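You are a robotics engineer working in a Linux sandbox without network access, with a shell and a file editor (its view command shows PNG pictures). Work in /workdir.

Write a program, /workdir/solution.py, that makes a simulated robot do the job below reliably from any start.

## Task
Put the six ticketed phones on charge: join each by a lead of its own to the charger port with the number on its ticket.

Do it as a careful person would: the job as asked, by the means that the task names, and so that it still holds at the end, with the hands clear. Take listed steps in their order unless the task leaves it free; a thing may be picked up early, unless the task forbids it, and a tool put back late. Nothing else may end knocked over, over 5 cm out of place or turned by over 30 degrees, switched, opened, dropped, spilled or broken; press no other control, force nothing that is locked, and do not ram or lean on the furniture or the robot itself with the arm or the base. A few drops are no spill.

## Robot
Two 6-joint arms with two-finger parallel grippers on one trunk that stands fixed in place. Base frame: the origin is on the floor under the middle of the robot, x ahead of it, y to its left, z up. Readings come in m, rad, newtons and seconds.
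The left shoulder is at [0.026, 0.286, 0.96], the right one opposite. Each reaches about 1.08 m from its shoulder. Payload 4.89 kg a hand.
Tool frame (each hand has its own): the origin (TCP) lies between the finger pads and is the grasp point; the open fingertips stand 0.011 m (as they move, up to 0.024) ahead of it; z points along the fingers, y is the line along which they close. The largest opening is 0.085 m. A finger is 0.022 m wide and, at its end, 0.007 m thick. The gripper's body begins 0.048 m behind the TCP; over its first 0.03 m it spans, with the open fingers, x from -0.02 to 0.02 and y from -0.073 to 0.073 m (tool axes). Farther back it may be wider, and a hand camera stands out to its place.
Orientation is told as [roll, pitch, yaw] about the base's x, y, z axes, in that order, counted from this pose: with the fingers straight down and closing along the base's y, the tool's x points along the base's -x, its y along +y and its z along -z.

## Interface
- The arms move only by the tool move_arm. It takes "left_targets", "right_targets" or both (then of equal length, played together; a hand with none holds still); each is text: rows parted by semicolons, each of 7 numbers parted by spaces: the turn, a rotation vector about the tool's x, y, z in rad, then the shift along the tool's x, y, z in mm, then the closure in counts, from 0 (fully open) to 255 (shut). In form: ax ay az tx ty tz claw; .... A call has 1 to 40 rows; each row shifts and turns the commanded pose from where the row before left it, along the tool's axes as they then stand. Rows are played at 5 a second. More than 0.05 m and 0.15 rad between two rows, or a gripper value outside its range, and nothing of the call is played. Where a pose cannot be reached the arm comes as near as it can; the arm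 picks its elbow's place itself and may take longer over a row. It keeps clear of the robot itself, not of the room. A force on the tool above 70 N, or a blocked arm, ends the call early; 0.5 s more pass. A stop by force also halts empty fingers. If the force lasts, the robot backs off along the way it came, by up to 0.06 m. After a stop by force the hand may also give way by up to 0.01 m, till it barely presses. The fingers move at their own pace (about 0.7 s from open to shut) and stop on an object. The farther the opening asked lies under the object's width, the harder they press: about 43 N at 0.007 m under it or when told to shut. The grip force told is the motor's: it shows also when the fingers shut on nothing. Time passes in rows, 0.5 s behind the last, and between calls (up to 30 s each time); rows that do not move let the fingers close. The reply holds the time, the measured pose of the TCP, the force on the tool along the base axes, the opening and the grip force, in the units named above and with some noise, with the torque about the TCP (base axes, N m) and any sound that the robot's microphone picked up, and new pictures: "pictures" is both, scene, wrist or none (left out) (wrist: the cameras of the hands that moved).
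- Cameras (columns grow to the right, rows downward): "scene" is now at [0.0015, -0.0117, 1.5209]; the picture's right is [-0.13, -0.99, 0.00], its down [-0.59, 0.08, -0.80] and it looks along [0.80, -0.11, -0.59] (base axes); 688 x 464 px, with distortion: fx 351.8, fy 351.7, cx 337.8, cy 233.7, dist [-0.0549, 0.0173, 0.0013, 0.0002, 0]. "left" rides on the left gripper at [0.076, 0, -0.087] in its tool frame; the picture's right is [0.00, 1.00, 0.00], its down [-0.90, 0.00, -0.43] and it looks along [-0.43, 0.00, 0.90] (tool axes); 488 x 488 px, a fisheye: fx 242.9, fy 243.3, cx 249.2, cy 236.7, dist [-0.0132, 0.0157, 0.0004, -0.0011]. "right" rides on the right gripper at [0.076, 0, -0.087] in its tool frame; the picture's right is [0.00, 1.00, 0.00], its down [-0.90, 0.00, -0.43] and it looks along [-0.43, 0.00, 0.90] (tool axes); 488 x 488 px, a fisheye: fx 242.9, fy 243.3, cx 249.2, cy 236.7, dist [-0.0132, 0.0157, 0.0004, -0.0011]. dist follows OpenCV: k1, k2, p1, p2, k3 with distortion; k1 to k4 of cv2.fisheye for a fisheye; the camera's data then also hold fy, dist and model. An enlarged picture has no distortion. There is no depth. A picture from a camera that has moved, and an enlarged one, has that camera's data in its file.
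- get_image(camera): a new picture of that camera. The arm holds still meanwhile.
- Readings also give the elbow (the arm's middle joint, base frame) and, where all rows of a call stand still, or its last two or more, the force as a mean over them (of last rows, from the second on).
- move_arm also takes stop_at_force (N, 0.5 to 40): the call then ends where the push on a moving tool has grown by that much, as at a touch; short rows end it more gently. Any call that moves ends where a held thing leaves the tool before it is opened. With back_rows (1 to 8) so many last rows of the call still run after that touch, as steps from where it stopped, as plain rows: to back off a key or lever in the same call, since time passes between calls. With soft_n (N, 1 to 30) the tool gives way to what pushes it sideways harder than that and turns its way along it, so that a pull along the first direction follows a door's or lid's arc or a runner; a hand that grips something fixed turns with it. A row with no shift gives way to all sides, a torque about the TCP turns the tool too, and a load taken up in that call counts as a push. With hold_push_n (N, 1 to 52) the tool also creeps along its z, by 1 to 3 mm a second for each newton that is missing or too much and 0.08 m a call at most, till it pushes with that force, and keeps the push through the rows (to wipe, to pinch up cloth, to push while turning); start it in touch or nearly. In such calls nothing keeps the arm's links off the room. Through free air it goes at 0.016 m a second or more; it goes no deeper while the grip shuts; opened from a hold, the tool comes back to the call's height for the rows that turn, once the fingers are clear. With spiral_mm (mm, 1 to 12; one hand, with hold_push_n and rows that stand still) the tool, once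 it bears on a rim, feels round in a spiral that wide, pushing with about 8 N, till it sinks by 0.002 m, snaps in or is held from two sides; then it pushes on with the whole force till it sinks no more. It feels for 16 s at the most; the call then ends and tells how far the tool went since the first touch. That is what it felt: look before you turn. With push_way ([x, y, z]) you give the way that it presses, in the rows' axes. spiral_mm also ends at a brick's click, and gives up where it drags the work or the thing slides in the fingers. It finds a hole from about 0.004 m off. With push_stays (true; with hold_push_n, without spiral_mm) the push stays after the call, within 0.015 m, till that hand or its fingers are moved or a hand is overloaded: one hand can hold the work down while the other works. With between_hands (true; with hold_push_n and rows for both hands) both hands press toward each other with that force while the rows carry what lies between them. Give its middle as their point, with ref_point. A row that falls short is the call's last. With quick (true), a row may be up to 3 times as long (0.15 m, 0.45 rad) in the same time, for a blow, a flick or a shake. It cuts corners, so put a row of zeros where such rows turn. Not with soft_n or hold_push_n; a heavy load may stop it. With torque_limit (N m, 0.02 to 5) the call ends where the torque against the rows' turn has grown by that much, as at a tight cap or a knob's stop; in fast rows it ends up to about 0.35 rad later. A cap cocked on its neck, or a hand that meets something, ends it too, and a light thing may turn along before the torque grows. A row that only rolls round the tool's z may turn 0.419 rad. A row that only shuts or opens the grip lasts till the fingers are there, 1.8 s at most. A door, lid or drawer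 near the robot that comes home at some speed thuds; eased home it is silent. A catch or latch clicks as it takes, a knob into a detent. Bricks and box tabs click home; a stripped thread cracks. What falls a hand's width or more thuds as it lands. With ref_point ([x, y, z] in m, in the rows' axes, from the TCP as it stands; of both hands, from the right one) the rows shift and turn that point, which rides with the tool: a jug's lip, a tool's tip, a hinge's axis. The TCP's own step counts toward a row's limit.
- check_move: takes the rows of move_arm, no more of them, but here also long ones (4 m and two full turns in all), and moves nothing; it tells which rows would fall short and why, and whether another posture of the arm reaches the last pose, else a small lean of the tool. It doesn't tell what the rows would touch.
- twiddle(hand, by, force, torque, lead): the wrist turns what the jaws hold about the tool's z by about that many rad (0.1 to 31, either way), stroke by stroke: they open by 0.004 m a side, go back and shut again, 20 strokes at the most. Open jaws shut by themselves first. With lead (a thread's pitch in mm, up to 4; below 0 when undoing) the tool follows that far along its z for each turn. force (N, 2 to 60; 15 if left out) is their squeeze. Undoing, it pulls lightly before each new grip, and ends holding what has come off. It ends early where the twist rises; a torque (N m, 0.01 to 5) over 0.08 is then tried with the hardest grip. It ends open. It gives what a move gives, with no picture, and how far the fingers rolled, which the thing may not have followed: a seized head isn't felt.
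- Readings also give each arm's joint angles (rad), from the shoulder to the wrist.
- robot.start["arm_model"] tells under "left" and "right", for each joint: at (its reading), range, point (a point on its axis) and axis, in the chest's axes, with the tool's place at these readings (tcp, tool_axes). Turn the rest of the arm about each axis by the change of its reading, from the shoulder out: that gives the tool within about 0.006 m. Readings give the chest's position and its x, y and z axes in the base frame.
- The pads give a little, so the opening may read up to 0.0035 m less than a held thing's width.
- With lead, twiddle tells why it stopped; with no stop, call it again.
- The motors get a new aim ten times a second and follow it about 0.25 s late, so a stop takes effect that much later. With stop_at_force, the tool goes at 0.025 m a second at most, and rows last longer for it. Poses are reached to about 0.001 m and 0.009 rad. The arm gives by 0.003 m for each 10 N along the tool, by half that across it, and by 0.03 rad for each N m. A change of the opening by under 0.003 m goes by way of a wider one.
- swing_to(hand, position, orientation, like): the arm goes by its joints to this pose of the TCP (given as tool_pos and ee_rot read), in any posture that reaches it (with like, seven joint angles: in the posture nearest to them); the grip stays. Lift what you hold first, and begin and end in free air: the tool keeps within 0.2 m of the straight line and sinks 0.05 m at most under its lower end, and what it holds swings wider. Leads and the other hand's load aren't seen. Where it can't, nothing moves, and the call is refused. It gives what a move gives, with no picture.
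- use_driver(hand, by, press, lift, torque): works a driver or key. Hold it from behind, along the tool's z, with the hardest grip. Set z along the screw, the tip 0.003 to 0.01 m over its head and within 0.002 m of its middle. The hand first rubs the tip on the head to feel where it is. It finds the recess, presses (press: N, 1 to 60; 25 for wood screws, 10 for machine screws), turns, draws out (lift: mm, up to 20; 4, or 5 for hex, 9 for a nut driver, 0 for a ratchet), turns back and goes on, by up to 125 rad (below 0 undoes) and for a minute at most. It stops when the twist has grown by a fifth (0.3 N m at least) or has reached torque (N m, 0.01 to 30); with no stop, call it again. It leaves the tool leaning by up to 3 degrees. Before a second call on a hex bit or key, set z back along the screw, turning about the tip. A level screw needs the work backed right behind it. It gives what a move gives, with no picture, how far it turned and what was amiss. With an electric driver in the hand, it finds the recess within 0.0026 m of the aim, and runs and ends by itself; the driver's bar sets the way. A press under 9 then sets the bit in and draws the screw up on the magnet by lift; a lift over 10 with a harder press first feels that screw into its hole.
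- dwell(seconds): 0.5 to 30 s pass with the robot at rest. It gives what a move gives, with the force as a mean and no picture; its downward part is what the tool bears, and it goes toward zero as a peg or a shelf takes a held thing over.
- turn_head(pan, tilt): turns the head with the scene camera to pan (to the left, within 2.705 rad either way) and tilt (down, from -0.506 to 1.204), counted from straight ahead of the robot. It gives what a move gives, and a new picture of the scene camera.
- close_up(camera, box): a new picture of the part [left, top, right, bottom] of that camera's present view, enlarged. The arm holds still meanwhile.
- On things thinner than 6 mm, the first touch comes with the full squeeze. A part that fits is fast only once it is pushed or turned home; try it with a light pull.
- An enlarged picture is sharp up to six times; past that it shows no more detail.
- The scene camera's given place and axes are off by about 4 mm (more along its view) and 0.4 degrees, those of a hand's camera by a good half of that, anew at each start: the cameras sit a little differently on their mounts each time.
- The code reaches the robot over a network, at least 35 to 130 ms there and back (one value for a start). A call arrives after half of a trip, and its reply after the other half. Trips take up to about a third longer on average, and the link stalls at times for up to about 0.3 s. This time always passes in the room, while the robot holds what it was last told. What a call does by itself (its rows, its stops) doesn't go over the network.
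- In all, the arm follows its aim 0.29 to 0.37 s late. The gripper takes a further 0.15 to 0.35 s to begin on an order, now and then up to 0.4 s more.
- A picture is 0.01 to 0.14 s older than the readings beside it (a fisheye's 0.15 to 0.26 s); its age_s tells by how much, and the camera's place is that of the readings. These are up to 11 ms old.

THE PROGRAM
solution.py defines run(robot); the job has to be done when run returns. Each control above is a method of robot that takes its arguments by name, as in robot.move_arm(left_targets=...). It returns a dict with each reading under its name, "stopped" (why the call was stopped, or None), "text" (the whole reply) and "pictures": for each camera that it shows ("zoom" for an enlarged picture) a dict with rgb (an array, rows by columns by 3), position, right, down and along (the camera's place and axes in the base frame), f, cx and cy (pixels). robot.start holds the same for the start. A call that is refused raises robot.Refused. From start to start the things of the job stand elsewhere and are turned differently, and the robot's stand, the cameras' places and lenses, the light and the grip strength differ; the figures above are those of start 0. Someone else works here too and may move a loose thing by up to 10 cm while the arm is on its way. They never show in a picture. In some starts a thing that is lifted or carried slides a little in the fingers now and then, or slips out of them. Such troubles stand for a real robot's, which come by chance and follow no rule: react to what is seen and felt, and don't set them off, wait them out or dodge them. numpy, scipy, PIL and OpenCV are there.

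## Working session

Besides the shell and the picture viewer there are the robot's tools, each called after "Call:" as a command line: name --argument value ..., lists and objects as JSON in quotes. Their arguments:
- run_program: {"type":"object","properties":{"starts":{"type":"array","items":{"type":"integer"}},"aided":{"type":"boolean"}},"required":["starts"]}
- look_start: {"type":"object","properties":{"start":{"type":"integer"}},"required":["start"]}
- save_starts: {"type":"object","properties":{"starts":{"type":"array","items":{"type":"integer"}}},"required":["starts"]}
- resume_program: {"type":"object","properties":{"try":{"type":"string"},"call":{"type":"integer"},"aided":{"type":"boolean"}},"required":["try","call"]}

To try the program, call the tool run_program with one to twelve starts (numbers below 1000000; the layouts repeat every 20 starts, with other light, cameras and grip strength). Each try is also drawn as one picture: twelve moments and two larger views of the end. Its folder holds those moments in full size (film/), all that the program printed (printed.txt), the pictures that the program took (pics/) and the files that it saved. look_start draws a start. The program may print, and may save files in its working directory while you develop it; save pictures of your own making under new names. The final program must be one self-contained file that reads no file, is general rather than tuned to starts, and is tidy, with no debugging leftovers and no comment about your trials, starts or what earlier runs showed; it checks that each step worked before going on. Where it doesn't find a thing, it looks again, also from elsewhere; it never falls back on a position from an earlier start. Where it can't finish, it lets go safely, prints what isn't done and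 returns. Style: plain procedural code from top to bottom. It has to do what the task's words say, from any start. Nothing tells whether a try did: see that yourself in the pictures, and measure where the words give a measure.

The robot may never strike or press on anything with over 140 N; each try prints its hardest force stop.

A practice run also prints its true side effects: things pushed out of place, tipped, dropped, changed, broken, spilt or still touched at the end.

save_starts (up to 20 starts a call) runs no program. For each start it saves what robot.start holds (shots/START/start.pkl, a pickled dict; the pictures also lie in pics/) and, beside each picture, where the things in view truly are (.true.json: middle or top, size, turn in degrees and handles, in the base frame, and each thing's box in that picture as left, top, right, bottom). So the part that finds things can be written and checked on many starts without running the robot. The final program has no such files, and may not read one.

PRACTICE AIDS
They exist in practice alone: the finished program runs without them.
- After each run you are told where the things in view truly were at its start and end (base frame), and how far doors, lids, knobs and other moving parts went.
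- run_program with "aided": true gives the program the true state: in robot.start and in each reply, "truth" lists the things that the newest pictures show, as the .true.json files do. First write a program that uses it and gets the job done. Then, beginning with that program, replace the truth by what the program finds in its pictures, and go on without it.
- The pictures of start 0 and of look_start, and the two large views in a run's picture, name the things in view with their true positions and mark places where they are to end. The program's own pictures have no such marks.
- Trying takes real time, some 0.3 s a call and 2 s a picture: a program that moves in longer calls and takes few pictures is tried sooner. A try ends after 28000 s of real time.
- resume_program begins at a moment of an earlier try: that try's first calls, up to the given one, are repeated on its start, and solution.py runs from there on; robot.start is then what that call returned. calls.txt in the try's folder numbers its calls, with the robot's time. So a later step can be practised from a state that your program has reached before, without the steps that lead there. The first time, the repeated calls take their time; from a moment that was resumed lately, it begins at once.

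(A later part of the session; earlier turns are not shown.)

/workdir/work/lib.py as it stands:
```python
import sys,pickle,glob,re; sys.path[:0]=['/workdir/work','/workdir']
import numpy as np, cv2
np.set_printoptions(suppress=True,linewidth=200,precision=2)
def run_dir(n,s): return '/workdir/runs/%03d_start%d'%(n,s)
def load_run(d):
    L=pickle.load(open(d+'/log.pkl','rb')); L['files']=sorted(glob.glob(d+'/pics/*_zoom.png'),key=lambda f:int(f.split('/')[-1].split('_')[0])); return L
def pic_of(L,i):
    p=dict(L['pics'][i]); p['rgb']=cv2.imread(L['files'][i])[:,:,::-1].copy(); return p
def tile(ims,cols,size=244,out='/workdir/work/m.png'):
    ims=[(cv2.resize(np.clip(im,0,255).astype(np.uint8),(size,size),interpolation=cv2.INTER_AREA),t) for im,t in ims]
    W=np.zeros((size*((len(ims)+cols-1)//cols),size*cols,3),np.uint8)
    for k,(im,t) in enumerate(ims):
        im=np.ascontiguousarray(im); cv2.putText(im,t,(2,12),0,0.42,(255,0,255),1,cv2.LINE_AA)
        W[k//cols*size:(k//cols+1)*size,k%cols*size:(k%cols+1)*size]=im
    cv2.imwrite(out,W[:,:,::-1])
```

```bash
cd /workdir; cat src/h_insert* src/z_run*; cat work/build.sh
```

```text
# ================================================================ plugging in
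def pops_heard(job):
    return sum(arm["pops"] for arm in job["arms"].values())


#DBG{
def gap_to_home(job, arm, end, hold):
    pos, axes = measured_pose(arm["reply"], arm["hand"])
    note("gap", 1000 * (about_z(job["station"]["yaw"]).T @ (end["socket"] - pos - axes @ hold["middle"]) - [BODY_LENGTH / 2, 0, 0]))
#DBG}


def push(job, arm):
    """Push forward with a limited force until the tool goes no farther; true if something snapped in."""
    snapped = False
    for rows in (9, 4, 4, 4):
        before = measured_pose(arm["reply"], arm["hand"])[0]
        reply = play(job["robot"], arm, still_rows(arm, rows), hold_push_n=PUSH_FORCE, push_way=[-1, 0, 0])
        snapped |= "snap" in reply["text"]
        moved = np.linalg.norm(measured_pose(reply, arm["hand"])[0] - before)
        if reply["stopped"] or not holds(arm) or moved < 0.0008:
            break
    return snapped


def ease_off(job, arm, kind, retreat=0.0):
    """Take the push off a seated plug and leave it, clear of its body, which would lift a phone with it."""
    force, ahead = np.array(arm["reply"][arm["hand"] + "_force"]), heading(job["station"]["yaw"])
    play(job["robot"], arm, leg_rows(arm, arm["pos"] + 0.7 * ARM_GIVE * (force @ ahead) * ahead))
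    opening = PLUGS[kind]["width"] + 0.004
    if retreat:
        arm["claw"] = claw_for(opening)
        play(job["robot"], arm, still_rows(arm))
        play(job["robot"], arm, leg_rows(arm, arm["pos"] - retreat * ahead))
    let_go(job, arm, opening)


def insert(job, arm, end, hold):
    """Carry the held plug to its socket and push it home; true once it has snapped in."""
    robot, shape, yaw = job["robot"], PLUGS[end["kind"]], job["station"]["yaw"]
    axes, ahead = tool_axes(yaw), heading(yaw)
    tip = hold["middle"] - [BODY_LENGTH / 2 + shape["metal_length"], 0, 0]
    if not carry(job, arm, end["socket"] - 0.008 * ahead - axes @ tip, axes):
        return False
#DBG{
    pos, ax = measured_pose(arm["reply"], arm["hand"])
    event("inhand", hand_picture(robot, arm, outline(pos + ax @ hold["middle"], yaw, 0.04, 0.05))["index"], end["colour"], end["kind"], hold)
#DBG}
    end["offers"] += 1
    for side, up in AIMS[(end["offers"] - 1) % 2]:
        aim = end["socket"] + about_z(yaw) @ [-0.0065, side, up + shape["aim_over"]]
        play(robot, arm, leg_rows(arm, aim - axes @ tip, axes, step=0.006), stop_at_force=4)
        trim(robot, arm, aim, [0.002, 0.0006, 0.0007], tip)
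        pos, turned = measured_pose(arm["reply"], arm["hand"])
        if not holds(arm) or np.linalg.norm(aim - pos - turned @ tip) > 0.004:
            return False
        gap_to_home(job, arm, end, hold)  #DBG
        snapped = push(job, arm)
        gap_to_home(job, arm, end, hold)  #DBG
        if snapped and holds(arm):
            return True
        back = arm["pos"] + ahead * (ahead @ (aim - axes @ tip - arm["pos"]))
        play(robot, arm, leg_rows(arm, back, step=0.005))
    end["failed"] = True
    return False


def press_home(job, arm, end, plug):
    """Take a plug that is in its socket by the boot, set it square and push it. Gives what pinch gives."""
    yaw = job["station"]["yaw"]
    boot = plug["centre"] - (BODY_LENGTH + FINGER_WIDTH + 0.005) / 2 * heading(plug["yaw"]) - [0, 0, 0.006]
    held = pinch(job, arm, boot, plug["yaw"], BOOT_WIDTH, 0.004)
    if held:
        left = heading(yaw + np.pi / 2)
        square = arm["pos"] + left * (left @ (end["socket"] - arm["pos"]))
        play(job["robot"], arm, leg_rows(arm, square, tool_axes(yaw), step=0.002), stop_at_force=8)
        push(job, arm)
        ease_off(job, arm, end["kind"], 0.005)
    return held


def socket_is_empty(job, arm, end):
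    """Whether a look from the front shows the open socket."""
    yaw, kind = job["station"]["yaw"], end["kind"]
    pic = front_picture(job["robot"], arm, end["socket"], yaw, 0.1)
    event("front", pic["index"], end["colour"], end["kind"])  #DBG
    note("EMPTY", pic["index"], end["colour"], end["kind"], find_socket(pic, end["socket"], job["station"]["yaw"], end["kind"], 0.002)[1])  #DBG
    return find_socket(pic, end["socket"], yaw, kind, 0.002)[1] > PLUGS[kind]["empty_contrast"]


def look_at_seat(job, arm, end):
    """A plug as it shows in its socket, and whether there is a doubt that it is in."""
    yaw = job["station"]["yaw"]
    plug, offsets = seat_of(job, table_picture(job, arm, end["socket"] - 0.024 * heading(yaw), yaw, "seat"), end)
    if end["first_look"] is None:
        end["first_look"] = np.clip(offsets, -0.002, [0.001, 0.002])
    out, aside = offsets - end["first_look"]
    end["out"] = max(out, abs(aside) / 2)
    note("SEAT", COUNT[0] - 1, end["colour"], end["kind"], plug["score"], 1000 * offsets[0], 1000 * end["out"], float(np.degrees(wrap(plug["yaw"] - yaw))), 1000 * aside)  #DBG
    end["seen"] = dict(end["seen"], centre=plug["centre"], yaw=plug["yaw"])
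    return plug, plug["score"] < 0.6 or end["out"] > 0.004


def push_phone_back(job, arm, end):
    """Push a phone that its lead may have drawn out of the rack back in, with the fingers astride the plug."""
    robot, pic, yaw = job["robot"], job["picture"], job["station"]["yaw"]
    ahead = heading(yaw)
    points = flat_grid(end["socket"] - 0.046 * ahead + [0, 0, 0.0045], yaw, 0.06, 0.06, 0.002)
    flanks = np.delete(look_up(pic["maps"]["any"], pic, points), slice(7, -7), 1)
    out = 0.016 + 0.002 * np.cumprod(flanks.mean(1) > 0.45).sum()
    note("PHONE", end["colour"], 1000 * out)  #DBG
    home = end["socket"] - FINGER_WIDTH / 2 * ahead + [0, 0, FINGERTIP - 0.002]
    start = home - (out + 0.006) * ahead
    arm["claw"] = claw_for(0.04)
    play(robot, arm, leg_rows(arm, at_height(start, job["station"]["origin"][2] + TRAVEL_HEIGHT), tool_axes(yaw)))
    if not play(robot, arm, leg_rows(arm, start, step=0.006), stop_at_force=3)["stopped"]:
        play(robot, arm, leg_rows(arm, home + 0.003 * ahead, step=0.003), stop_at_force=6)
        play(robot, arm, leg_rows(arm, arm["pos"] - 0.006 * ahead))


def check_seat(job, end, pressed=0):
    """Look at a plug in its socket, and press it home if it stands out more than at the first look; less is
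    asked after each pressing. It counts as loose again if nothing like it is there, or if a doubt is borne
    out by the open socket showing or by the fingers finding no boot. True if it was pressed and is in."""
    arm, yaw = change_hand(job, end["hand"]), job["station"]["yaw"]
    end["pops"] = pops_heard(job)
    for presses in range(pressed, 3):
        plug, doubtful = look_at_seat(job, arm, end)
        if end["kind"] == "small" and presses == pressed and (plug["score"] < 0.3 or end["out"] > 0.004):
            push_phone_back(job, arm, end)
            plug, doubtful = look_at_seat(job, arm, end)
        if plug["score"] < 0.3 or doubtful and socket_is_empty(job, arm, end):
            break
        home = end["out"] < 0.001 * (1 + presses) and (presses > 0 or not doubtful)
        if home or presses == 2:
            return presses > pressed
        if press_home(job, arm, end, plug) is False and doubtful:
            break
    end["seated"] = False
    end["seen"]["centre"] = at_height(end["socket"] - 0.03 * heading(yaw), job["station"]["origin"][2])
    return False


def check_seats(job):
    """Check all seats, and once more if a plug was pressed, which may have disturbed its neighbours."""
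    for pressed in range(2):
        seated = [end for end in job["ends"] if end["seated"]]
        seated.sort(key=lambda end: (end["hand"] != job["hand"], end["socket"][1]))
        if not any([check_seat(job, end, pressed) for end in seated]):
            return


# ================================================================ keeping the loose plugs in order
def crowding(job, end, spot):
    """How much the other plugs are in the way of a plug laid at a spot."""
    others = [other["seen"]["centre"] for other in job["ends"] if other is not end and other["seen"]]
    gaps = np.abs((np.reshape(others, (-1, 3)) - spot) @ about_z(job["station"]["yaw"]))
    return float(np.sum(ramp(gaps[:, 1], 0.034, 0.02) * ramp(gaps[:, 0], 0.055, 0.04)))


def row_spot(job, end):
    """A plug's place in the row, or the nearest one that has room."""
    left = heading(job["station"]["yaw"] + np.pi / 2)
    spots = [end["row"] + shift * left for shift in np.arange(-14, 15) * 0.004]
    return min(spots, key=lambda spot: crowding(job, end, spot) + 0.3 * overhung(job, end, spot)
               + 8 * np.linalg.norm(spot - end["row"]))


def in_row(job, end):
    """Whether a plug lies at its place in the row; less is asked of one whose cable keeps pulling it off."""
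    plug = end["seen"]
    return (plug is not None and np.linalg.norm((plug["centre"] - end["row"])[:2]) < 0.014 + 0.012 * end["laid"]
            and abs(wrap(plug["yaw"] - job["station"]["yaw"])) < 0.6 + 0.2 * end["laid"])


def ready(job, end):
    return in_row(job, end) and end["seen"]["grip"]["true"] and not end["seen"]["grip"]["covered"]


def next_due(job, loose):
    """The first loose plug whose cable would not hang over another loose plug."""
    def blocked(end):
        return any(other is not end and other["seen"] and in_lane(job, end, other["seen"]["centre"])
                   for other in loose)

    return min(loose, key=blocked)


def twists(job, end, other):
    """Whether a plug on its way to the row passes another that has to pass it again, twisting their cables."""
    places = np.array([end["seen"]["centre"], end["row"], other["seen"]["centre"], other["row"]])
    now, then, other_now, other_then = in_station(job["station"], places)[:, 1]
    return (now > other_now) == (then > other_then) != (then > other_now)


def trouble(job, end, waiting):
    """How awkward it is to put this plug into the row now: by its grip, the room there, and the waiting
    plugs that its cable would cover or wind round. Plugs that lie far back and near the hand go first."""
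    plug = end["seen"]
    if plug is None:
        return 200 + 30 * end["moves"]
    start = end["row"][:2]
    line = (plug["centre"] - 0.08 * heading(plug["yaw"]))[:2] - start
    harm = 0
    for other in waiting:
        if other is not end and other["seen"]:
            offset = other["seen"]["centre"][:2] - start
            nearest = np.clip(offset @ line / (line @ line), 0, 1) * line
            harm += ramp(np.linalg.norm(offset - nearest), 0.035, 0.015)
            harm += twists(job, end, other) * (2.4 if other["colour"] == end["colour"] else 1)
    way = np.linalg.norm((job["arms"][job["hand"]]["pos"] - plug["centre"])[:2])
    return (min(plug["grip"]["cost"], 90) + 80 * crowding(job, end, end["row"]) + 25 * harm + 30 * end["moves"]
            + 60 * in_station(job["station"], plug["centre"])[0] + 40 * way)


def review(job, places):
    """Look at the table round some places after a change there."""
    station = job["station"]
    x, y, _ = in_station(station, np.mean(places, 0))
    place = in_base(station, min(x, -0.09), y, 0)
    note_plugs(job, table_picture(job, job["arms"][job["hand"]], place, station["yaw"], "wide"), LEADS)


def handle(job, end, due):
    """Take one step with a loose plug: into its socket if it is due and well held, else into the row."""
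    expected = end["seen"]["grip"]["cost"] if end["seen"] else np.inf
    arm = locate(job, end, end["socket"] if due else end["row"])
    if arm is None:
        end["moves"] += 2
        draw_out(job, end)
        return
    origin = end["seen"]["centre"]
    end["moves"] += 0.25
    if not due and ready(job, end):
        return
    if end["seen"]["grip"]["cost"] > expected + 15 and not end["reviewed"]:
        end["reviewed"] = True
        review(job, [origin])
        return
    end.update(moves=end["moves"] + 0.75, reviewed=False)
    if in_row(job, end) and not ready(job, end):
        end["row"] = roomy_spot(job, job["picture"], end)
        note("NEWSPOT", end["colour"], end["kind"], 1000 * in_station(job["station"], end["row"]))  #DBG
    hold = take_up(job, arm, end)
    if hold and due and hold["true"] and insert(job, arm, end, hold):
        ease_off(job, arm, end["kind"])
        end.update(seated=True, hand=arm["hand"], first_look=None)
        check_seat(job, end)
        return
    if hold:
        lay_down(job, arm, end, hold, row_spot(job, end))
        end["laid"] += 1
    review(job, [origin, end["seen"]["centre"], end["seen"]["centre"]])


# ================================================================ the job
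def measure_station(job, station):
    """Measure the station with both hand cameras and find the phones' sockets; true if that worked."""
    robot, arms = job["robot"], job["arms"]
    job["station"], sightings, station["sockets"] = station, [], []
    for hand, phone_y in zip(HANDS, (PHONE_Y[:3], PHONE_Y[3:])):
        change_hand(job, hand)
        if not any(calibrate(robot, arms, station, hand, sightings) for _ in range(2)):
            return False
        station["sockets"] += find_phone_sockets(robot, arms[hand], station, phone_y)
    return True


def set_up(job):
    """Park the arms, and look for the station from one view after another until it is measured."""
    robot, arms = job["robot"], job["arms"]
    play_both(robot, arms, {hand: leg_rows(arms[hand], PARK[hand], tool_axes(0)) for hand in HANDS})
    for pan, tilt in HEAD_VIEWS:
        station = find_station(robot, pan, tilt)
        if station and measure_station(job, station):
            return True
        change_hand(job, None)
    return False


def assign_leads(job):
    """Give the leads to the phones in the order in which they lie, and sort the plugs so that the inner
    leads come first: then no plug has to be fetched from under a lead that is already in."""
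    station = job["station"]
    across = {colour: np.mean([in_station(station, end["seen"]["centre"])[1] for end in job["ends"]
                               if end["colour"] == colour and end["seen"]] or [0]) for colour in LEADS}
    colours = sorted(LEADS, key=lambda colour: -across[colour])
    for end in job["ends"]:
        phone = colours.index(end["colour"])
        y, end["ticket"] = PHONE_Y[phone], station["tickets"][phone]
        end["turn"] = (abs(y), -y, end["kind"] == "large")
        if end["kind"] == "small":
            end["socket"] = station["sockets"][phone]
        else:
            port = station["port_numbers"].index(end["ticket"])
            end["socket"] = in_base(station, 0, PORT_Y[port], PLUGS["large"]["socket_z"])
            y -= np.copysign(0.04, y)
        end["row"] = in_base(station, ROW_X, y, 0)
    job["ends"].sort(key=lambda end: end["turn"])


def charge_phones(job):
    """Lay the plugs in a row in front of the phones, where no cable can come to lie on them, and seat them
    in turn. The seats are checked again whenever a plug is heard to come out, and at the end."""
    survey(job)
    assign_leads(job)
    checked = False
    while True:
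        loose = [end for end in job["ends"] if not end["seated"] and end["moves"] < MOST_MOVES]
        waiting = [end for end in loose if end["moves"] < 6 and not ready(job, end)]
#DBG{
        if FAULTS and not loose and not job.get("pulled"):
            job["pulled"] = True
            end = job["ends"][int(RNG[0].integers(12))]
            if end["seated"]:
                arm, yaw = change_hand(job, end["hand"]), job["station"]["yaw"]
                pic = table_picture(job, arm, end["socket"] - 0.024 * heading(yaw), yaw, "seat")
                note("SLIP pull", end["colour"], end["kind"])
                if pinch(job, arm, end["socket"] - 0.0375 * heading(yaw) - [0, 0, 0.006], yaw, BOOT_WIDTH, 0.004):
                    play(job["robot"], arm, leg_rows(arm, arm["pos"] - 0.02 * heading(yaw), step=0.003))
                    let_go(job, arm, 0.013)
        if PROBE and not loose and not job.get("pulled"):
            job["pulled"] = True
            for end in RNG[0].permutation([e for e in job["ends"] if e["kind"] == "small" and e["seated"]])[:3]:
                arm, yaw = change_hand(job, end["hand"]), job["station"]["yaw"]
                pic = table_picture(job, arm, end["socket"] - 0.024 * heading(yaw), yaw, "seat")
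                far, side = RNG[0].uniform(0.006, 0.045), RNG[0].uniform(-0.006, 0.006)
                note("SLIP phone", end["colour"], 1000 * far, 1000 * side)
                if pinch(job, arm, end["socket"] - 0.0375 * heading(yaw) - [0, 0, 0.006], yaw, BOOT_WIDTH, 0.004):
                    rows = leg_rows(arm, arm["pos"] + [0, 0, 0.007], step=0.002)
                    rows += leg_rows(arm, arm["pos"] - far * heading(yaw) + [0, side, 0], step=0.003)
                    rows += leg_rows(arm, arm["pos"] - [0, 0, 0.005], step=0.003)
                    play(job["robot"], arm, rows)
                    let_go(job, arm, 0.016)
#DBG}
        popped = any(end["seated"] and end["pops"] < pops_heard(job) for end in job["ends"])
        if not checked and (popped or not loose):
            check_seats(job)
            checked = True
        elif not loose:
            return
        elif any(end is not next_due(job, loose) for end in waiting):
            note("PICK", [(e["colour"], e["kind"][0], round(trouble(job, e, waiting))) for e in waiting])  #DBG
            handle(job, min(waiting, key=lambda end: trouble(job, end, waiting)), False)
            checked = False
        else:
            handle(job, next_due(job, loose), True)
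            checked = False


def withdraw(job):
    """Put down whatever is still held and park the arm."""
    if job["hand"]:
        arm = job["arms"][job["hand"]]
        note_reply(arm, job["robot"].dwell(seconds=0.5))
        if holds(arm):
            put_down(job, arm, job["station"]["origin"][2] + FINGERTIP + 0.001)
    change_hand(job, None)


def run(robot):
    """Do the job, leave the hands clear, and tell what is not done."""
    ends = [dict(colour=colour, kind=kind, seen=None, seated=False, tried=[], drawn=[], moves=0, laid=0, offers=0,
                 uncovering=False, reviewed=False, failed=False) for colour in LEADS for kind in PLUGS]
    arms = {hand: new_arm(robot.start, hand) for hand in HANDS}
    job = dict(robot=robot, arms=arms, hand=None, station=None, picture=None, ends=ends)
    RNG[0] = np.random.default_rng(int(robot.start["pictures"]["scene"]["rgb"].sum()))  #DBG
    try:
        if set_up(job):
            charge_phones(job)
        else:
            print("The charger and the phones could not be found and measured.")
    except robot.Refused as refusal:
        print("A call was refused:", refusal)
#DBG{
    except Exception:
        import traceback
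        traceback.print_exc()
    dump(job)
#DBG}
    withdraw(job)
    for end in ends:
        if not end["seated"] or end["out"] > 0.002:
            print("Not done: the %s plug of the %s lead is not home in its socket." % (end["kind"], end["colour"]))
#!/bin/bash
# usage: build.sh [last part] ; FINAL=1 strips #DBG lines
cd /workdir
cat src/[a-y]_*.py ${1:-src/z_run.py} > solution.py
if [ -n "$FINAL" ]; then python3 - <<'PY'
import re
s=open('/workdir/solution.py').read()
s=re.sub(r'(?s)#DBG\{.*?#DBG\}\n','',s)
s=''.join(l for l in s.splitlines(True) if not l.rstrip().endswith('#DBG'))
s=re.sub(r'\n{4,}','\n\n\n',s)
open('/workdir/solution.py','w').write(s)
PY
fi
python3 -m pyflakes solution.py 2>/dev/null || python3 -c "import ast;ast.parse(open('/workdir/solution.py').read())"
```

```bash
cd /workdir; work/build.sh; cp -r src work/src_020; cd work; cat t12.py; timeout 300 python3 t12.py 19 239 50 60 | tail -20
```

```text
# offline: choose_grip on run pictures. usage: t12.py RUN START [first last]
from lib import *
import solution as S, time
run,start=int(sys.argv[1]),int(sys.argv[2]); a,b=(int(sys.argv[3]),int(sys.argv[4])) if len(sys.argv)>3 else (0,999)
L=load_run(run_dir(run,start)); st=L['job']['station']
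kind_of={e[1]:(e[0],e[2]) for e in L['events'] if e[0] in('wide','close')}
ims=[];cache={}
for e in L['events']:
    if e[0]!='seen' or not a<=e[1]<=b or kind_of[e[1]][0]!='close': continue
    i=e[1]
    pic=pic_of(L,i); seated=kind_of[i][1]
    pic['mask']=S.table_mask(pic,st,seated); pic['maps']=S.colour_maps(pic,pic['mask'])
    job=dict(station=st,ends=[dict(seated=True,socket=s) for k,s in seated])
    plug=e[4]; t=time.time(); g=S.choose_grip(job,pic,plug,[]); t=time.time()-t
    o=plug['grip']
    print(i,e[2],e[3],'old s%.0f l%.0f c%.0f'%(1000*o['shift'],1000*o['lift'],o['cost']),'new s%.0f l%.1f t%d c%.0f cov%d n%d'%(1000*g['shift'],1000*g['lift'],g['true'],g['cost'],g['covered'],len(g['course'])),'%.2fs'%t)
    if g['cost']>5 or o['cost']>5:
        im=pic['rgb'].copy()
        for p,_ in g['course']: cv2.circle(im,tuple(int(v) for v in S.project(pic,p)),3,(255,255,0),-1)
        c=S.at_height(g['point'],st['origin'][2]+.003)
        for sgn in(-1,1):
            cc=c+sgn*S.heading(g['yaw']+np.pi/2)*(g['width']/2+S.FINGER_PLAY+.0035)
            q=S.project(pic,S.outline(cc,g['yaw'],.007,.022)[[0,2,8,6]]).astype(np.int32); cv2.polylines(im,[q],True,(0,255,255),2)
        ims.append((im,'%d %s %s c%.0f t%d'%(i,e[2],e[3][0],g['cost'],g['true'])))
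if ims: tile(ims[:20],5,300)
51 blue large old s-5 l3 c0 new s-14 l1.0 t0 c16 cov0 n27 0.13s
53 blue large old s-5 l4 c14 new s-14 l1.0 t0 c16 cov0 n27 0.14s
55 blue large old s-2 l1 c14 new s-12 l1.0 t0 c16 cov0 n27 0.13s
57 blue large old s-11 l1 c15 new s-21 l1.0 t0 c20 cov0 n27 0.14s
59 blue large old s-19 l1 c19 new s-21 l1.0 t0 c20 cov0 n27 0.14s
```

Call:
run_program --starts '[312,319,313,308,304,310,332,339,301,305,315,317]'

```text
start 312: the program ran to its end; ended at 953 s after 532 calls; force stops 0; side effects: none; picture: runs/020_start312/film.png
truly, at the start (base frame, m): white charging lead middle [0.516, 0.345, 0.742]; large white plug middle [0.612, 0.3, 0.744], turned -99.0 degrees; small white plug middle [0.619, 0.359, 0.743], turned -99.0 degrees; red charging lead middle [0.49, 0.178, 0.742]; large red plug middle [0.588, 0.139, 0.744], turned -95.0 degrees; small red plug middle [0.592, 0.198, 0.743], turned -95.0 degrees; black charging lead middle [0.509, 0.054, 0.742]; large black plug middle [0.61, 0.025, 0.744], turned -89.0 degrees; small black plug middle [0.609, 0.085, 0.743], turned -90.0 degrees; blue charging lead middle [0.519, -0.072, 0.745]; large blue plug middle [0.607, -0.015, 0.744], turned -75.0 degrees; small blue plug middle [0.622, -0.073, 0.743], turned -75.0 degrees; grey charging lead middle [0.448, -0.085, 0.742]; large grey plug middle [0.543, -0.041, 0.744], turned -82.0 degrees; small grey plug middle [0.551, -0.1, 0.743], turned -82.0 degrees; green charging lead middle [0.52, -0.228, 0.742]
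truly, at the end (base frame, m): white charging lead middle [0.574, 0.181, 0.756]; large white plug middle [0.653, 0.054, 0.762], turned -90.0 degrees; small white plug middle [0.653, 0.308, 0.764], turned -90.0 degrees; red charging lead middle [0.563, 0.129, 0.753]; large red plug middle [0.653, 0.028, 0.762], turned -90.0 degrees; small red plug middle [0.653, 0.228, 0.764], turned -90.0 degrees; black charging lead middle [0.554, 0.117, 0.75]; large black plug middle [0.653, 0.08, 0.762], turned -90.0 degrees; small black plug middle [0.653, 0.148, 0.764], turned -90.0 degrees; blue charging lead middle [0.555, -0.09, 0.75]; large blue plug middle [0.653, -0.05, 0.762], turned -90.0 degrees; small blue plug middle [0.653, -0.118, 0.764], turned -90.0 degrees; grey charging lead middle [0.565, -0.092, 0.752]; large grey plug middle [0.653, 0.002, 0.762], turned -90.0 degrees; small grey plug middle [0.653, -0.198, 0.764], turned -91.0 degrees; green charging lead middle [0.574, -0.152, 0.756]

start 319: the program ran to its end; ended at 781 s after 448 calls; force stops 0; side effects: none; picture: runs/020_start319/film.png
truly, at the start (base frame, m): white charging lead middle [0.508, 0.212, 0.742]; large white plug middle [0.598, 0.157, 0.744], turned -104.0 degrees; small white plug middle [0.612, 0.216, 0.743], turned -105.0 degrees; red charging lead middle [0.564, 0.151, 0.743]; large red plug middle [0.64, 0.077, 0.744], turned -114.0 degrees; small red plug middle [0.663, 0.133, 0.743], turned -114.0 degrees; black charging lead middle [0.541, 0.011, 0.743]; large black plug middle [0.617, -0.046, 0.745], turned -102.0 degrees; small black plug middle [0.653, 0.003, 0.743], turned -108.0 degrees; blue charging lead middle [0.548, -0.078, 0.743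]; large blue plug middle [0.649, -0.1, 0.744], turned -118.0 degrees; small blue plug middle [0.623, -0.153, 0.743], turned -120.0 degrees; grey charging lead middle [0.472, -0.196, 0.741]; large grey plug middle [0.564, -0.145, 0.744], turned -78.0 degrees; small grey plug middle [0.576, -0.204, 0.743], turned -78.0 degrees; green charging lead middle [0.551, -0.275, 0.742]
truly, at the end (base frame, m): white charging lead middle [0.625, 0.081, 0.753]; large white plug middle [0.703, -0.046, 0.763], turned -90.0 degrees; small white plug middle [0.703, 0.208, 0.764], turned -90.0 degrees; red charging lead middle [0.613, 0.032, 0.751]; large red plug middle [0.703, -0.072, 0.761], turned -90.0 degrees; small red plug middle [0.703, 0.128, 0.764], turned -90.0 degrees; black charging lead middle [0.613, -0.016, 0.75]; large black plug middle [0.703, -0.02, 0.762], turned -90.0 degrees; small black plug middle [0.703, 0.048, 0.764], turned -90.0 degrees; blue charging lead middle [0.624, -0.138, 0.751]; large blue plug middle [0.703, -0.149, 0.761], turned -90.0 degrees; small blue plug middle [0.703, -0.218, 0.764], turned -90.0 degrees; grey charging lead middle [0.613, -0.199, 0.751]; large grey plug middle [0.703, -0.098, 0.762], turned -90.0 degrees; small grey plug middle [0.703, -0.298, 0.764], turned -90.0 degrees; green charging lead middle [0.624, -0.251, 0.754]

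start 313: the program ran to its end; ended at 916 s after 492 calls; force stops 0; side effects: none; picture: runs/020_start313/film.png
truly, at the start (base frame, m): white charging lead middle [0.605, 0.264, 0.742]; large white plug middle [0.704, 0.265, 0.744], turned -70.0 degrees; small white plug middle [0.697, 0.326, 0.743], turned -65.0 degrees; red charging lead middle [0.605, 0.171, 0.742]; large red plug middle [0.71, 0.14, 0.744], turned -94.0 degrees; small red plug middle [0.701, 0.196, 0.743], turned -90.0 degrees; black charging lead middle [0.654, 0.024, 0.743]; large black plug middle [0.759, 0.039, 0.744], turned -65.0 degrees; small black plug middle [0.733, 0.092, 0.743], turned -62.0 degrees; blue charging lead middle [0.632, -0.04, 0.743]; large blue plug middle [0.728, -0.011, 0.745], turned -93.0 degrees; small blue plug middle [0.737, -0.069, 0.743], turned -90.0 degrees; grey charging lead middle [0.567, -0.099, 0.741]; large grey plug middle [0.66, -0.048, 0.744], turned -79.0 degrees; small grey plug middle [0.671, -0.107, 0.743], turned -78.0 degrees; green charging lead middle [0.672, -0.269, 0.742]
truly, at the end (base frame, m): white charging lead middle [0.725, 0.181, 0.754]; large white plug middle [0.803, 0.054, 0.762], turned -90.0 degrees; small white plug middle [0.803, 0.308, 0.764], turned -90.0 degrees; red charging lead middle [0.713, 0.128, 0.751]; large red plug middle [0.803, 0.028, 0.762], turned -90.0 degrees; small red plug middle [0.803, 0.228, 0.764], turned -90.0 degrees; black charging lead middle [0.741, 0.057, 0.753]; large black plug middle [0.803, 0.08, 0.762], turned -90.0 degrees; small black plug middle [0.803, 0.148, 0.764], turned -90.0 degrees; blue charging lead middle [0.71, -0.06, 0.751]; large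 blue plug middle [0.803, -0.05, 0.762], turned -90.0 degrees; small blue plug middle [0.803, -0.118, 0.764], turned -90.0 degrees; grey charging lead middle [0.713, -0.099, 0.751]; large grey plug middle [0.803, 0.002, 0.762], turned -89.0 degrees; small grey plug middle [0.803, -0.198, 0.764], turned -90.0 degrees; green charging lead middle [0.724, -0.151, 0.755]

start 308: the program ran to its end; ended at 822 s after 478 calls; force stops 0; side effects: none; picture: runs/020_start308/film.png
truly, at the start (base frame, m): white charging lead middle [0.597, 0.213, 0.743]; large white plug middle [0.703, 0.215, 0.744], turned -72.0 degrees; small white plug middle [0.683, 0.273, 0.743], turned -74.0 degrees; red charging lead middle [0.595, 0.16, 0.743]; large red plug middle [0.688, 0.109, 0.744], turned -102.0 degrees; small red plug middle [0.698, 0.169, 0.744], turned -102.0 degrees; black charging lead middle [0.591, -0.032, 0.743]; large black plug middle [0.696, 0.011, 0.744], turned -55.0 degrees; small black plug middle [0.64, 0.053, 0.743], turned -50.0 degrees; blue charging lead middle [0.59, -0.058, 0.743]; large blue plug middle [0.694, -0.045, 0.745], turned -94.0 degrees; small blue plug middle [0.685, -0.103, 0.743], turned -99.0 degrees; grey charging lead middle [0.547, -0.233, 0.742]; large grey plug middle [0.641, -0.186, 0.744], turned -80.0 degrees; small grey plug middle [0.651, -0.245, 0.743], turned -80.0 degrees; green charging lead middle [0.618, -0.356, 0.742]
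truly, at the end (base frame, m): white charging lead middle [0.686, 0.135, 0.761]; large white plug middle [0.753, 0.004, 0.763], turned -90.0 degrees; small white plug middle [0.753, 0.258, 0.764], turned -90.0 degrees; red charging lead middle [0.685, 0.068, 0.756]; large red plug middle [0.753, -0.022, 0.762], turned -90.0 degrees; small red plug middle [0.753, 0.177, 0.764], turned -89.0 degrees; black charging lead middle [0.672, 0.022, 0.749]; large black plug middle [0.753, 0.03, 0.762], turned -90.0 degrees; small black plug middle [0.753, 0.098, 0.764], turned -90.0 degrees; blue charging lead middle [0.665, -0.1, 0.751]; large blue plug middle [0.753, -0.1, 0.762], turned -90.0 degrees; small blue plug middle [0.753, -0.168, 0.764], turned -90.0 degrees; grey charging lead middle [0.663, -0.148, 0.752]; large grey plug middle [0.753, -0.048, 0.762], turned -90.0 degrees; small grey plug middle [0.753, -0.248, 0.764], turned -90.0 degrees; green charging lead middle [0.674, -0.202, 0.755]

start 304: the program ran to its end; ended at 827 s after 479 calls; force stops 0; side effects: none; picture: runs/020_start304/film.png
truly, at the start (base frame, m): white charging lead middle [0.506, 0.223, 0.74]; large white plug middle [0.607, 0.193, 0.744], turned -90.0 degrees; small white plug middle [0.606, 0.253, 0.743], turned -90.0 degrees; red charging lead middle [0.61, 0.235, 0.745]; large red plug middle [0.7, 0.181, 0.744], turned -105.0 degrees; small red plug middle [0.714, 0.24, 0.743], turned -105.0 degrees; black charging lead middle [0.57, 0.02, 0.742]; large black plug middle [0.673, 0.039, 0.744], turned -61.0 degrees; small black plug middle [0.646, 0.093, 0.743], turned -64.0 degrees; blue charging lead middle [0.593, -0.043, 0.744]; large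 blue plug middle [0.699, -0.029, 0.744], turned -96.0 degrees; small blue plug middle [0.686, -0.087, 0.743], turned -100.0 degrees; grey charging lead middle [0.614, -0.162, 0.742]; large grey plug middle [0.715, -0.131, 0.744], turned -89.0 degrees; small grey plug middle [0.714, -0.191, 0.743], turned -89.0 degrees; green charging lead middle [0.548, -0.315, 0.742]
truly, at the end (base frame, m): white charging lead middle [0.675, 0.18, 0.756]; large white plug middle [0.752, 0.055, 0.763], turned -94.0 degrees; small white plug middle [0.752, 0.307, 0.765], turned -87.0 degrees; red charging lead middle [0.668, 0.137, 0.752]; large red plug middle [0.753, 0.028, 0.761], turned -90.0 degrees; small red plug middle [0.753, 0.228, 0.764], turned -90.0 degrees; black charging lead middle [0.654, 0.115, 0.75]; large black plug middle [0.753, 0.08, 0.762], turned -90.0 degrees; small black plug middle [0.753, 0.148, 0.764], turned -90.0 degrees; blue charging lead middle [0.654, -0.086, 0.749]; large blue plug middle [0.753, -0.05, 0.761], turned -90.0 degrees; small blue plug middle [0.753, -0.118, 0.764], turned -90.0 degrees; grey charging lead middle [0.663, -0.098, 0.752]; large grey plug middle [0.753, 0.002, 0.761], turned -90.0 degrees; small grey plug middle [0.753, -0.198, 0.764], turned -90.0 degrees; green charging lead middle [0.674, -0.151, 0.755]

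start 310: the program ran to its end; ended at 731 s after 425 calls; force stops 0; side effects: none; picture: runs/020_start310/film.png
truly, at the start (base frame, m): white charging lead middle [0.417, 0.292, 0.741]; large white plug middle [0.515, 0.253, 0.744], turned -95.0 degrees; small white plug middle [0.519, 0.313, 0.743], turned -95.0 degrees; red charging lead middle [0.508, 0.119, 0.743]; large red plug middle [0.61, 0.148, 0.744], turned -59.0 degrees; small red plug middle [0.576, 0.198, 0.743], turned -57.0 degrees; black charging lead middle [0.51, 0.054, 0.744]; large black plug middle [0.612, 0.031, 0.744], turned -87.0 degrees; small black plug middle [0.608, 0.091, 0.744], turned -87.0 degrees; blue charging lead middle [0.488, 0.009, 0.743]; large blue plug middle [0.593, -0.012, 0.745], turned -115.0 degrees; small blue plug middle [0.563, -0.063, 0.743], turned -117.0 degrees; grey charging lead middle [0.482, -0.142, 0.742]; large grey plug middle [0.585, -0.117, 0.744], turned -93.0 degrees; small grey plug middle [0.581, -0.177, 0.743], turned -93.0 degrees; green charging lead middle [0.424, -0.238, 0.742]
truly, at the end (base frame, m): white charging lead middle [0.574, 0.181, 0.755]; large white plug middle [0.653, 0.054, 0.762], turned -90.0 degrees; small white plug middle [0.653, 0.307, 0.764], turned -90.0 degrees; red charging lead middle [0.575, 0.127, 0.753]; large red plug middle [0.653, 0.028, 0.762], turned -90.0 degrees; small red plug middle [0.653, 0.228, 0.764], turned -90.0 degrees; black charging lead middle [0.582, 0.067, 0.751]; large black plug middle [0.653, 0.08, 0.762], turned -90.0 degrees; small black plug middle [0.653, 0.147, 0.764], turned -89.0 degrees; blue charging lead middle [0.567, -0.047, 0.751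]; large blue plug middle [0.653, -0.05, 0.762], turned -89.0 degrees; small blue plug middle [0.653, -0.118, 0.764], turned -90.0 degrees; grey charging lead middle [0.563, -0.099, 0.751]; large grey plug middle [0.653, 0.002, 0.762], turned -90.0 degrees; small grey plug middle [0.653, -0.198, 0.764], turned -90.0 degrees; green charging lead middle [0.574, -0.152, 0.755]

start 332: the program ran to its end; ended at 937 s after 521 calls; force stops 0; side effects: none; picture: runs/020_start332/film.png
truly, at the start (base frame, m): white charging lead middle [0.516, 0.345, 0.742]; large white plug middle [0.612, 0.3, 0.744], turned -99.0 degrees; small white plug middle [0.619, 0.359, 0.743], turned -99.0 degrees; red charging lead middle [0.49, 0.178, 0.742]; large red plug middle [0.588, 0.139, 0.744], turned -95.0 degrees; small red plug middle [0.592, 0.198, 0.743], turned -95.0 degrees; black charging lead middle [0.509, 0.054, 0.742]; large black plug middle [0.61, 0.025, 0.744], turned -89.0 degrees; small black plug middle [0.609, 0.085, 0.743], turned -90.0 degrees; blue charging lead middle [0.519, -0.072, 0.745]; large blue plug middle [0.607, -0.015, 0.744], turned -75.0 degrees; small blue plug middle [0.622, -0.073, 0.743], turned -75.0 degrees; grey charging lead middle [0.448, -0.085, 0.742]; large grey plug middle [0.543, -0.041, 0.744], turned -82.0 degrees; small grey plug middle [0.551, -0.1, 0.743], turned -82.0 degrees; green charging lead middle [0.52, -0.228, 0.742]
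truly, at the end (base frame, m): white charging lead middle [0.574, 0.181, 0.756]; large white plug middle [0.653, 0.054, 0.762], turned -90.0 degrees; small white plug middle [0.653, 0.308, 0.764], turned -90.0 degrees; red charging lead middle [0.563, 0.129, 0.752]; large red plug middle [0.653, 0.028, 0.762], turned -90.0 degrees; small red plug middle [0.653, 0.228, 0.764], turned -90.0 degrees; black charging lead middle [0.575, -0.15, 0.757]; large black plug middle [0.653, -0.024, 0.762], turned 90.0 degrees; small black plug middle [0.653, -0.277, 0.764], turned 90.0 degrees; blue charging lead middle [0.564, 0.112, 0.752]; large blue plug middle [0.653, 0.08, 0.762], turned -90.0 degrees; small blue plug middle [0.653, 0.148, 0.764], turned -90.0 degrees; grey charging lead middle [0.554, -0.087, 0.75]; large grey plug middle [0.653, -0.05, 0.762], turned -90.0 degrees; small grey plug middle [0.653, -0.118, 0.764], turned -90.0 degrees; green charging lead middle [0.562, -0.099, 0.753]

start 339: the program ran to its end; ended at 755 s after 458 calls; force stops 0; side effects: none; picture: runs/020_start339/film.png
truly, at the start (base frame, m): white charging lead middle [0.508, 0.212, 0.742]; large white plug middle [0.598, 0.157, 0.744], turned -104.0 degrees; small white plug middle [0.612, 0.216, 0.743], turned -105.0 degrees; red charging lead middle [0.564, 0.151, 0.743]; large red plug middle [0.64, 0.077, 0.744], turned -114.0 degrees; small red plug middle [0.663, 0.133, 0.743], turned -114.0 degrees; black charging lead middle [0.541, 0.011, 0.743]; large black plug middle [0.617, -0.046, 0.745], turned -102.0 degrees; small black plug middle [0.653, 0.003, 0.743], turned -108.0 degrees; blue charging lead middle [0.548, -0.078, 0.743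]; large blue plug middle [0.649, -0.1, 0.744], turned -118.0 degrees; small blue plug middle [0.623, -0.153, 0.743], turned -120.0 degrees; grey charging lead middle [0.472, -0.196, 0.741]; large grey plug middle [0.564, -0.145, 0.744], turned -78.0 degrees; small grey plug middle [0.576, -0.204, 0.743], turned -78.0 degrees; green charging lead middle [0.551, -0.275, 0.742]
truly, at the end (base frame, m): white charging lead middle [0.625, 0.081, 0.753]; large white plug middle [0.703, -0.046, 0.763], turned -90.0 degrees; small white plug middle [0.703, 0.208, 0.764], turned -90.0 degrees; red charging lead middle [0.613, 0.032, 0.752]; large red plug middle [0.703, -0.072, 0.762], turned -90.0 degrees; small red plug middle [0.703, 0.128, 0.764], turned -90.0 degrees; black charging lead middle [0.612, -0.015, 0.75]; large black plug middle [0.703, -0.02, 0.762], turned -90.0 degrees; small black plug middle [0.703, 0.048, 0.764], turned -90.0 degrees; blue charging lead middle [0.625, -0.138, 0.752]; large blue plug middle [0.703, -0.15, 0.762], turned -90.0 degrees; small blue plug middle [0.703, -0.218, 0.764], turned -90.0 degrees; grey charging lead middle [0.613, -0.199, 0.752]; large grey plug middle [0.703, -0.098, 0.762], turned -90.0 degrees; small grey plug middle [0.703, -0.298, 0.764], turned -90.0 degrees; green charging lead middle [0.625, -0.252, 0.754]

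start 301: the program ran to its end; ended at 747 s after 468 calls; force stops 0; side effects: none; picture: runs/020_start301/film.png
truly, at the start (base frame, m): white charging lead middle [0.511, 0.229, 0.742]; large white plug middle [0.593, 0.163, 0.744], turned -112.0 degrees; small white plug middle [0.615, 0.219, 0.743], turned -112.0 degrees; red charging lead middle [0.471, 0.009, 0.744]; large red plug middle [0.572, 0.04, 0.744], turned -55.0 degrees; small red plug middle [0.539, 0.089, 0.743], turned -56.0 degrees; black charging lead middle [0.455, -0.006, 0.743]; large black plug middle [0.541, -0.066, 0.744], turned -105.0 degrees; small black plug middle [0.559, -0.008, 0.744], turned -107.0 degrees; blue charging lead middle [0.494, -0.143, 0.742]; large blue plug middle [0.594, -0.11, 0.744], turned -88.0 degrees; small blue plug middle [0.595, -0.17, 0.743], turned -88.0 degrees; grey charging lead middle [0.514, -0.258, 0.743]; large grey plug middle [0.605, -0.218, 0.744], turned -75.0 degrees; small grey plug middle [0.619, -0.276, 0.743], turned -75.0 degrees; green charging lead middle [0.439, -0.25, 0.742]
truly, at the end (base frame, m): white charging lead middle [0.575, 0.081, 0.756]; large white plug middle [0.653, -0.046, 0.762], turned -90.0 degrees; small white plug middle [0.653, 0.208, 0.764], turned -90.0 degrees; red charging lead middle [0.563, 0.028, 0.752]; large red plug middle [0.653, -0.072, 0.761], turned -90.0 degrees; small red plug middle [0.653, 0.128, 0.764], turned -90.0 degrees; black charging lead middle [0.553, 0.016, 0.749]; large black plug middle [0.653, -0.02, 0.761], turned -90.0 degrees; small black plug middle [0.653, 0.048, 0.764], turned -90.0 degrees; blue charging lead middle [0.554, -0.187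, 0.75]; large blue plug middle [0.653, -0.15, 0.762], turned -90.0 degrees; small blue plug middle [0.653, -0.218, 0.764], turned -90.0 degrees; grey charging lead middle [0.562, -0.194, 0.753]; large grey plug middle [0.653, -0.098, 0.761], turned -90.0 degrees; small grey plug middle [0.652, -0.297, 0.764], turned -91.0 degrees; green charging lead middle [0.574, -0.252, 0.754]

start 305: the program ran to its end; ended at 1055 s after 627 calls; force stops 0; side effects: none; picture: runs/020_start305/film.png
truly, at the start (base frame, m): white charging lead middle [0.554, 0.099, 0.742]; large white plug middle [0.659, 0.111, 0.744], turned -67.0 degrees; small white plug middle [0.635, 0.165, 0.743], turned -67.0 degrees; red charging lead middle [0.5, -0.02, 0.742]; large red plug middle [0.605, -0.003, 0.744], turned -64.0 degrees; small red plug middle [0.577, 0.05, 0.743], turned -64.0 degrees; black charging lead middle [0.518, -0.102, 0.742]; large black plug middle [0.622, -0.113, 0.744], turned -80.0 degrees; small black plug middle [0.611, -0.054, 0.743], turned -79.0 degrees; blue charging lead middle [0.544, -0.214, 0.742]; large blue plug middle [0.631, -0.159, 0.744], turned -70.0 degrees; small blue plug middle [0.651, -0.216, 0.743], turned -70.0 degrees; grey charging lead middle [0.48, -0.299, 0.742]; large grey plug middle [0.576, -0.255, 0.744], turned -82.0 degrees; small grey plug middle [0.583, -0.314, 0.743], turned -82.0 degrees; green charging lead middle [0.473, -0.454, 0.742]
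truly, at the end (base frame, m): white charging lead middle [0.624, 0.031, 0.757]; large white plug middle [0.703, -0.096, 0.763], turned -90.0 degrees; small white plug middle [0.703, 0.158, 0.764], turned -90.0 degrees; red charging lead middle [0.613, -0.021, 0.753]; large red plug middle [0.703, -0.122, 0.762], turned -90.0 degrees; small red plug middle [0.703, 0.078, 0.764], turned -90.0 degrees; black charging lead middle [0.603, -0.036, 0.751]; large black plug middle [0.703, -0.07, 0.762], turned -90.0 degrees; small black plug middle [0.703, -0.001, 0.764], turned -90.0 degrees; blue charging lead middle [0.604, -0.228, 0.75]; large blue plug middle [0.703, -0.2, 0.762], turned -90.0 degrees; small blue plug middle [0.703, -0.268, 0.764], turned -90.0 degrees; grey charging lead middle [0.613, -0.246, 0.753]; large grey plug middle [0.703, -0.148, 0.762], turned -90.0 degrees; small grey plug middle [0.703, -0.348, 0.765], turned -90.0 degrees; green charging lead middle [0.626, -0.301, 0.756]

start 315: the program ran to its end; ended at 753 s after 446 calls; force stops 0; side effects: none; picture: runs/020_start315/film.png
truly, at the start (base frame, m): white charging lead middle [0.437, 0.287, 0.742]; large white plug middle [0.51, 0.21, 0.744], turned -120.0 degrees; small white plug middle [0.539, 0.263, 0.743], turned -120.0 degrees; red charging lead middle [0.469, 0.178, 0.742]; large red plug middle [0.555, 0.12, 0.744], turned -111.0 degrees; small red plug middle [0.576, 0.177, 0.743], turned -111.0 degrees; black charging lead middle [0.463, -0.007, 0.743]; large black plug middle [0.561, -0.022, 0.745], turned -77.0 degrees; small black plug middle [0.562, 0.038, 0.743], turned -82.0 degrees; blue charging lead middle [0.499, -0.088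, 0.744]; large blue plug middle [0.601, -0.064, 0.744], turned -90.0 degrees; small blue plug middle [0.597, -0.123, 0.743], turned -94.0 degrees; grey charging lead middle [0.492, -0.178, 0.742]; large grey plug middle [0.597, -0.17, 0.744], turned -102.0 degrees; small grey plug middle [0.584, -0.228, 0.743], turned -102.0 degrees; green charging lead middle [0.47, -0.348, 0.742]
truly, at the end (base frame, m): white charging lead middle [0.575, 0.131, 0.755]; large white plug middle [0.653, 0.004, 0.762], turned -90.0 degrees; small white plug middle [0.653, 0.258, 0.764], turned -90.0 degrees; red charging lead middle [0.563, 0.075, 0.752]; large red plug middle [0.653, -0.022, 0.762], turned -90.0 degrees; small red plug middle [0.653, 0.178, 0.764], turned -90.0 degrees; black charging lead middle [0.562, 0.035, 0.751]; large black plug middle [0.653, 0.03, 0.762], turned -90.0 degrees; small black plug middle [0.653, 0.098, 0.764], turned -90.0 degrees; blue charging lead middle [0.575, -0.087, 0.751]; large blue plug middle [0.653, -0.1, 0.762], turned -90.0 degrees; small blue plug middle [0.653, -0.168, 0.764], turned -90.0 degrees; grey charging lead middle [0.563, -0.148, 0.751]; large grey plug middle [0.653, -0.048, 0.762], turned -90.0 degrees; small grey plug middle [0.653, -0.248, 0.764], turned -90.0 degrees; green charging lead middle [0.574, -0.202, 0.754]

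start 317: the program ran to its end; ended at 731 s after 432 calls; force stops 0; side effects: none; picture: runs/020_start317/film.png
truly, at the start (base frame, m): white charging lead middle [0.549, 0.302, 0.742]; large white plug middle [0.651, 0.272, 0.744], turned -90.0 degrees; small white plug middle [0.649, 0.332, 0.743], turned -90.0 degrees; red charging lead middle [0.563, 0.172, 0.743]; large red plug middle [0.66, 0.095, 0.744], turned -115.0 degrees; small red plug middle [0.656, 0.194, 0.743], turned -111.0 degrees; black charging lead middle [0.612, 0.122, 0.742]; large black plug middle [0.701, 0.066, 0.744], turned -107.0 degrees; small black plug middle [0.716, 0.124, 0.743], turned -107.0 degrees; blue charging lead middle [0.584, -0.004, 0.742]; large blue plug middle [0.689, -0.002, 0.744], turned -105.0 degrees; small blue plug middle [0.672, -0.06, 0.743], turned -105.0 degrees; grey charging lead middle [0.57, -0.106, 0.742]; large grey plug middle [0.675, -0.102, 0.744], turned -104.0 degrees; small grey plug middle [0.659, -0.16, 0.743], turned -104.0 degrees; green charging lead middle [0.592, -0.335, 0.742]
truly, at the end (base frame, m): white charging lead middle [0.674, 0.182, 0.756]; large white plug middle [0.753, 0.054, 0.762], turned -90.0 degrees; small white plug middle [0.753, 0.308, 0.764], turned -90.0 degrees; red charging lead middle [0.663, 0.129, 0.753]; large red plug middle [0.753, 0.028, 0.762], turned -90.0 degrees; small red plug middle [0.753, 0.228, 0.764], turned -90.0 degrees; black charging lead middle [0.654, 0.117, 0.75]; large black plug middle [0.753, 0.08, 0.762], turned -90.0 degrees; small black plug middle [0.753, 0.148, 0.764], turned -90.0 degrees; blue charging lead middle [0.654, -0.084, 0.75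]; large blue plug middle [0.753, -0.05, 0.762], turned -90.0 degrees; small blue plug middle [0.753, -0.118, 0.764], turned -90.0 degrees; grey charging lead middle [0.663, -0.099, 0.753]; large grey plug middle [0.753, 0.002, 0.762], turned -90.0 degrees; small grey plug middle [0.753, -0.198, 0.764], turned -90.0 degrees; green charging lead middle [0.674, -0.152, 0.756]
```

```bash
cd /workdir; cd work; python3 odd.py 20 | cut -c1-220 | head -120
```

```text
== 301 t 743 grips 24 pushes 13 snaps 12
240 green s [-142 -230] -0.39 s-5 l4 t0 c17 cov0 | 687 SEAT 83 grey large 0.74 0.35 1.09 -0.76 0.60 | o5.5 | 737 SEAT 98 grey small 0.87 0.56 1.07 -4.58 2.13 | 743 SEAT 102 grey large 0.75 0.33 1.06 -0.76 0.77
== 304 t 822 grips 26 pushes 12 snaps 12
o15.5 | 633 white s [-75 249] 0.99 s-38 l0 t0 c54 cov0 | o2.1
== 305 t 1051 grips 40 pushes 13 snaps 12
223 grey L [-136 -119] 0.44 s-5 l4 t0 c19 cov0 | 350 green L [-166 -244 ] 0.48 s-32 l0 t0 c26 cov1 | 352 UNCOVER green large grey [-133.64 -249.2 1.8 ] 0.32 -2.75 | o1.5 | 373 green L [-166 -239] 0.78 s-5 l4 t0 c16 cov0 
== 308 t 818 grips 26 pushes 12 snaps 12
441 NEWSPOT black large [-56. 101.3 0. ] | 441 black L [-19 90] 0.76 s-13 l1 t0 c16 cov0
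== 310 t 726 grips 24 pushes 12 snaps 12

== 312 t 949 grips 30 pushes 16 snaps 12
325 grey L [-97 -84] 0.60 s-5 l4 t0 c18 cov0 | 376 NEWSPOT grey large [-118. -187.5 0. ] | 376 grey L [ -39 -174] -0.05 s-5 l4 t0 c17 cov0 | 625 grey L [ -86 -164] -0.24 s-25 l1 t0 c22 cov0 | 640 grey L [ -86 -165] -0.30
== 313 t 911 grips 28 pushes 12 snaps 12
285 grey L [-155 -54] 0.75 s-5 l4 t0 c17 cov0 | o0.1 | 375 blue L [-52 40] 0.81 s-5 l4 t0 c17 cov0 | 488 NEWSPOT blue small [ -38. -123.3 0. ] | 488 blue s [ -21 -152] -0.07 s-41 l0 t0 c39 cov0 | o2.4 | 605 search blue l
== 315 t 749 grips 25 pushes 12 snaps 12
321 white L [-154 245 ] -0.54 s-5 l4 t0 c16 cov0
== 317 t 726 grips 24 pushes 12 snaps 12
320 red L [-100 78] -0.62 s-5 l4 t0 c16 cov0
== 319 t 776 grips 25 pushes 12 snaps 12
337 white L [-116 240] -0.19 s-5 l4 t0 c16 cov0
== 332 t 933 grips 28 pushes 12 snaps 12
349 NEWSPOT green small [ -38. -221.5 0. ] | 349 green s [ -40 -191] 0.20 s-25 l1 t0 c22 cov0 | o6.0 | 819 search black small | 833 black s [ -58 -256] 0.44 s-19 l1 t0 c19 cov0
== 339 t 751 grips 25 pushes 12 snaps 12
326 white L [-115 240 ] -0.19 s-5 l4 t0 c16 cov0
```

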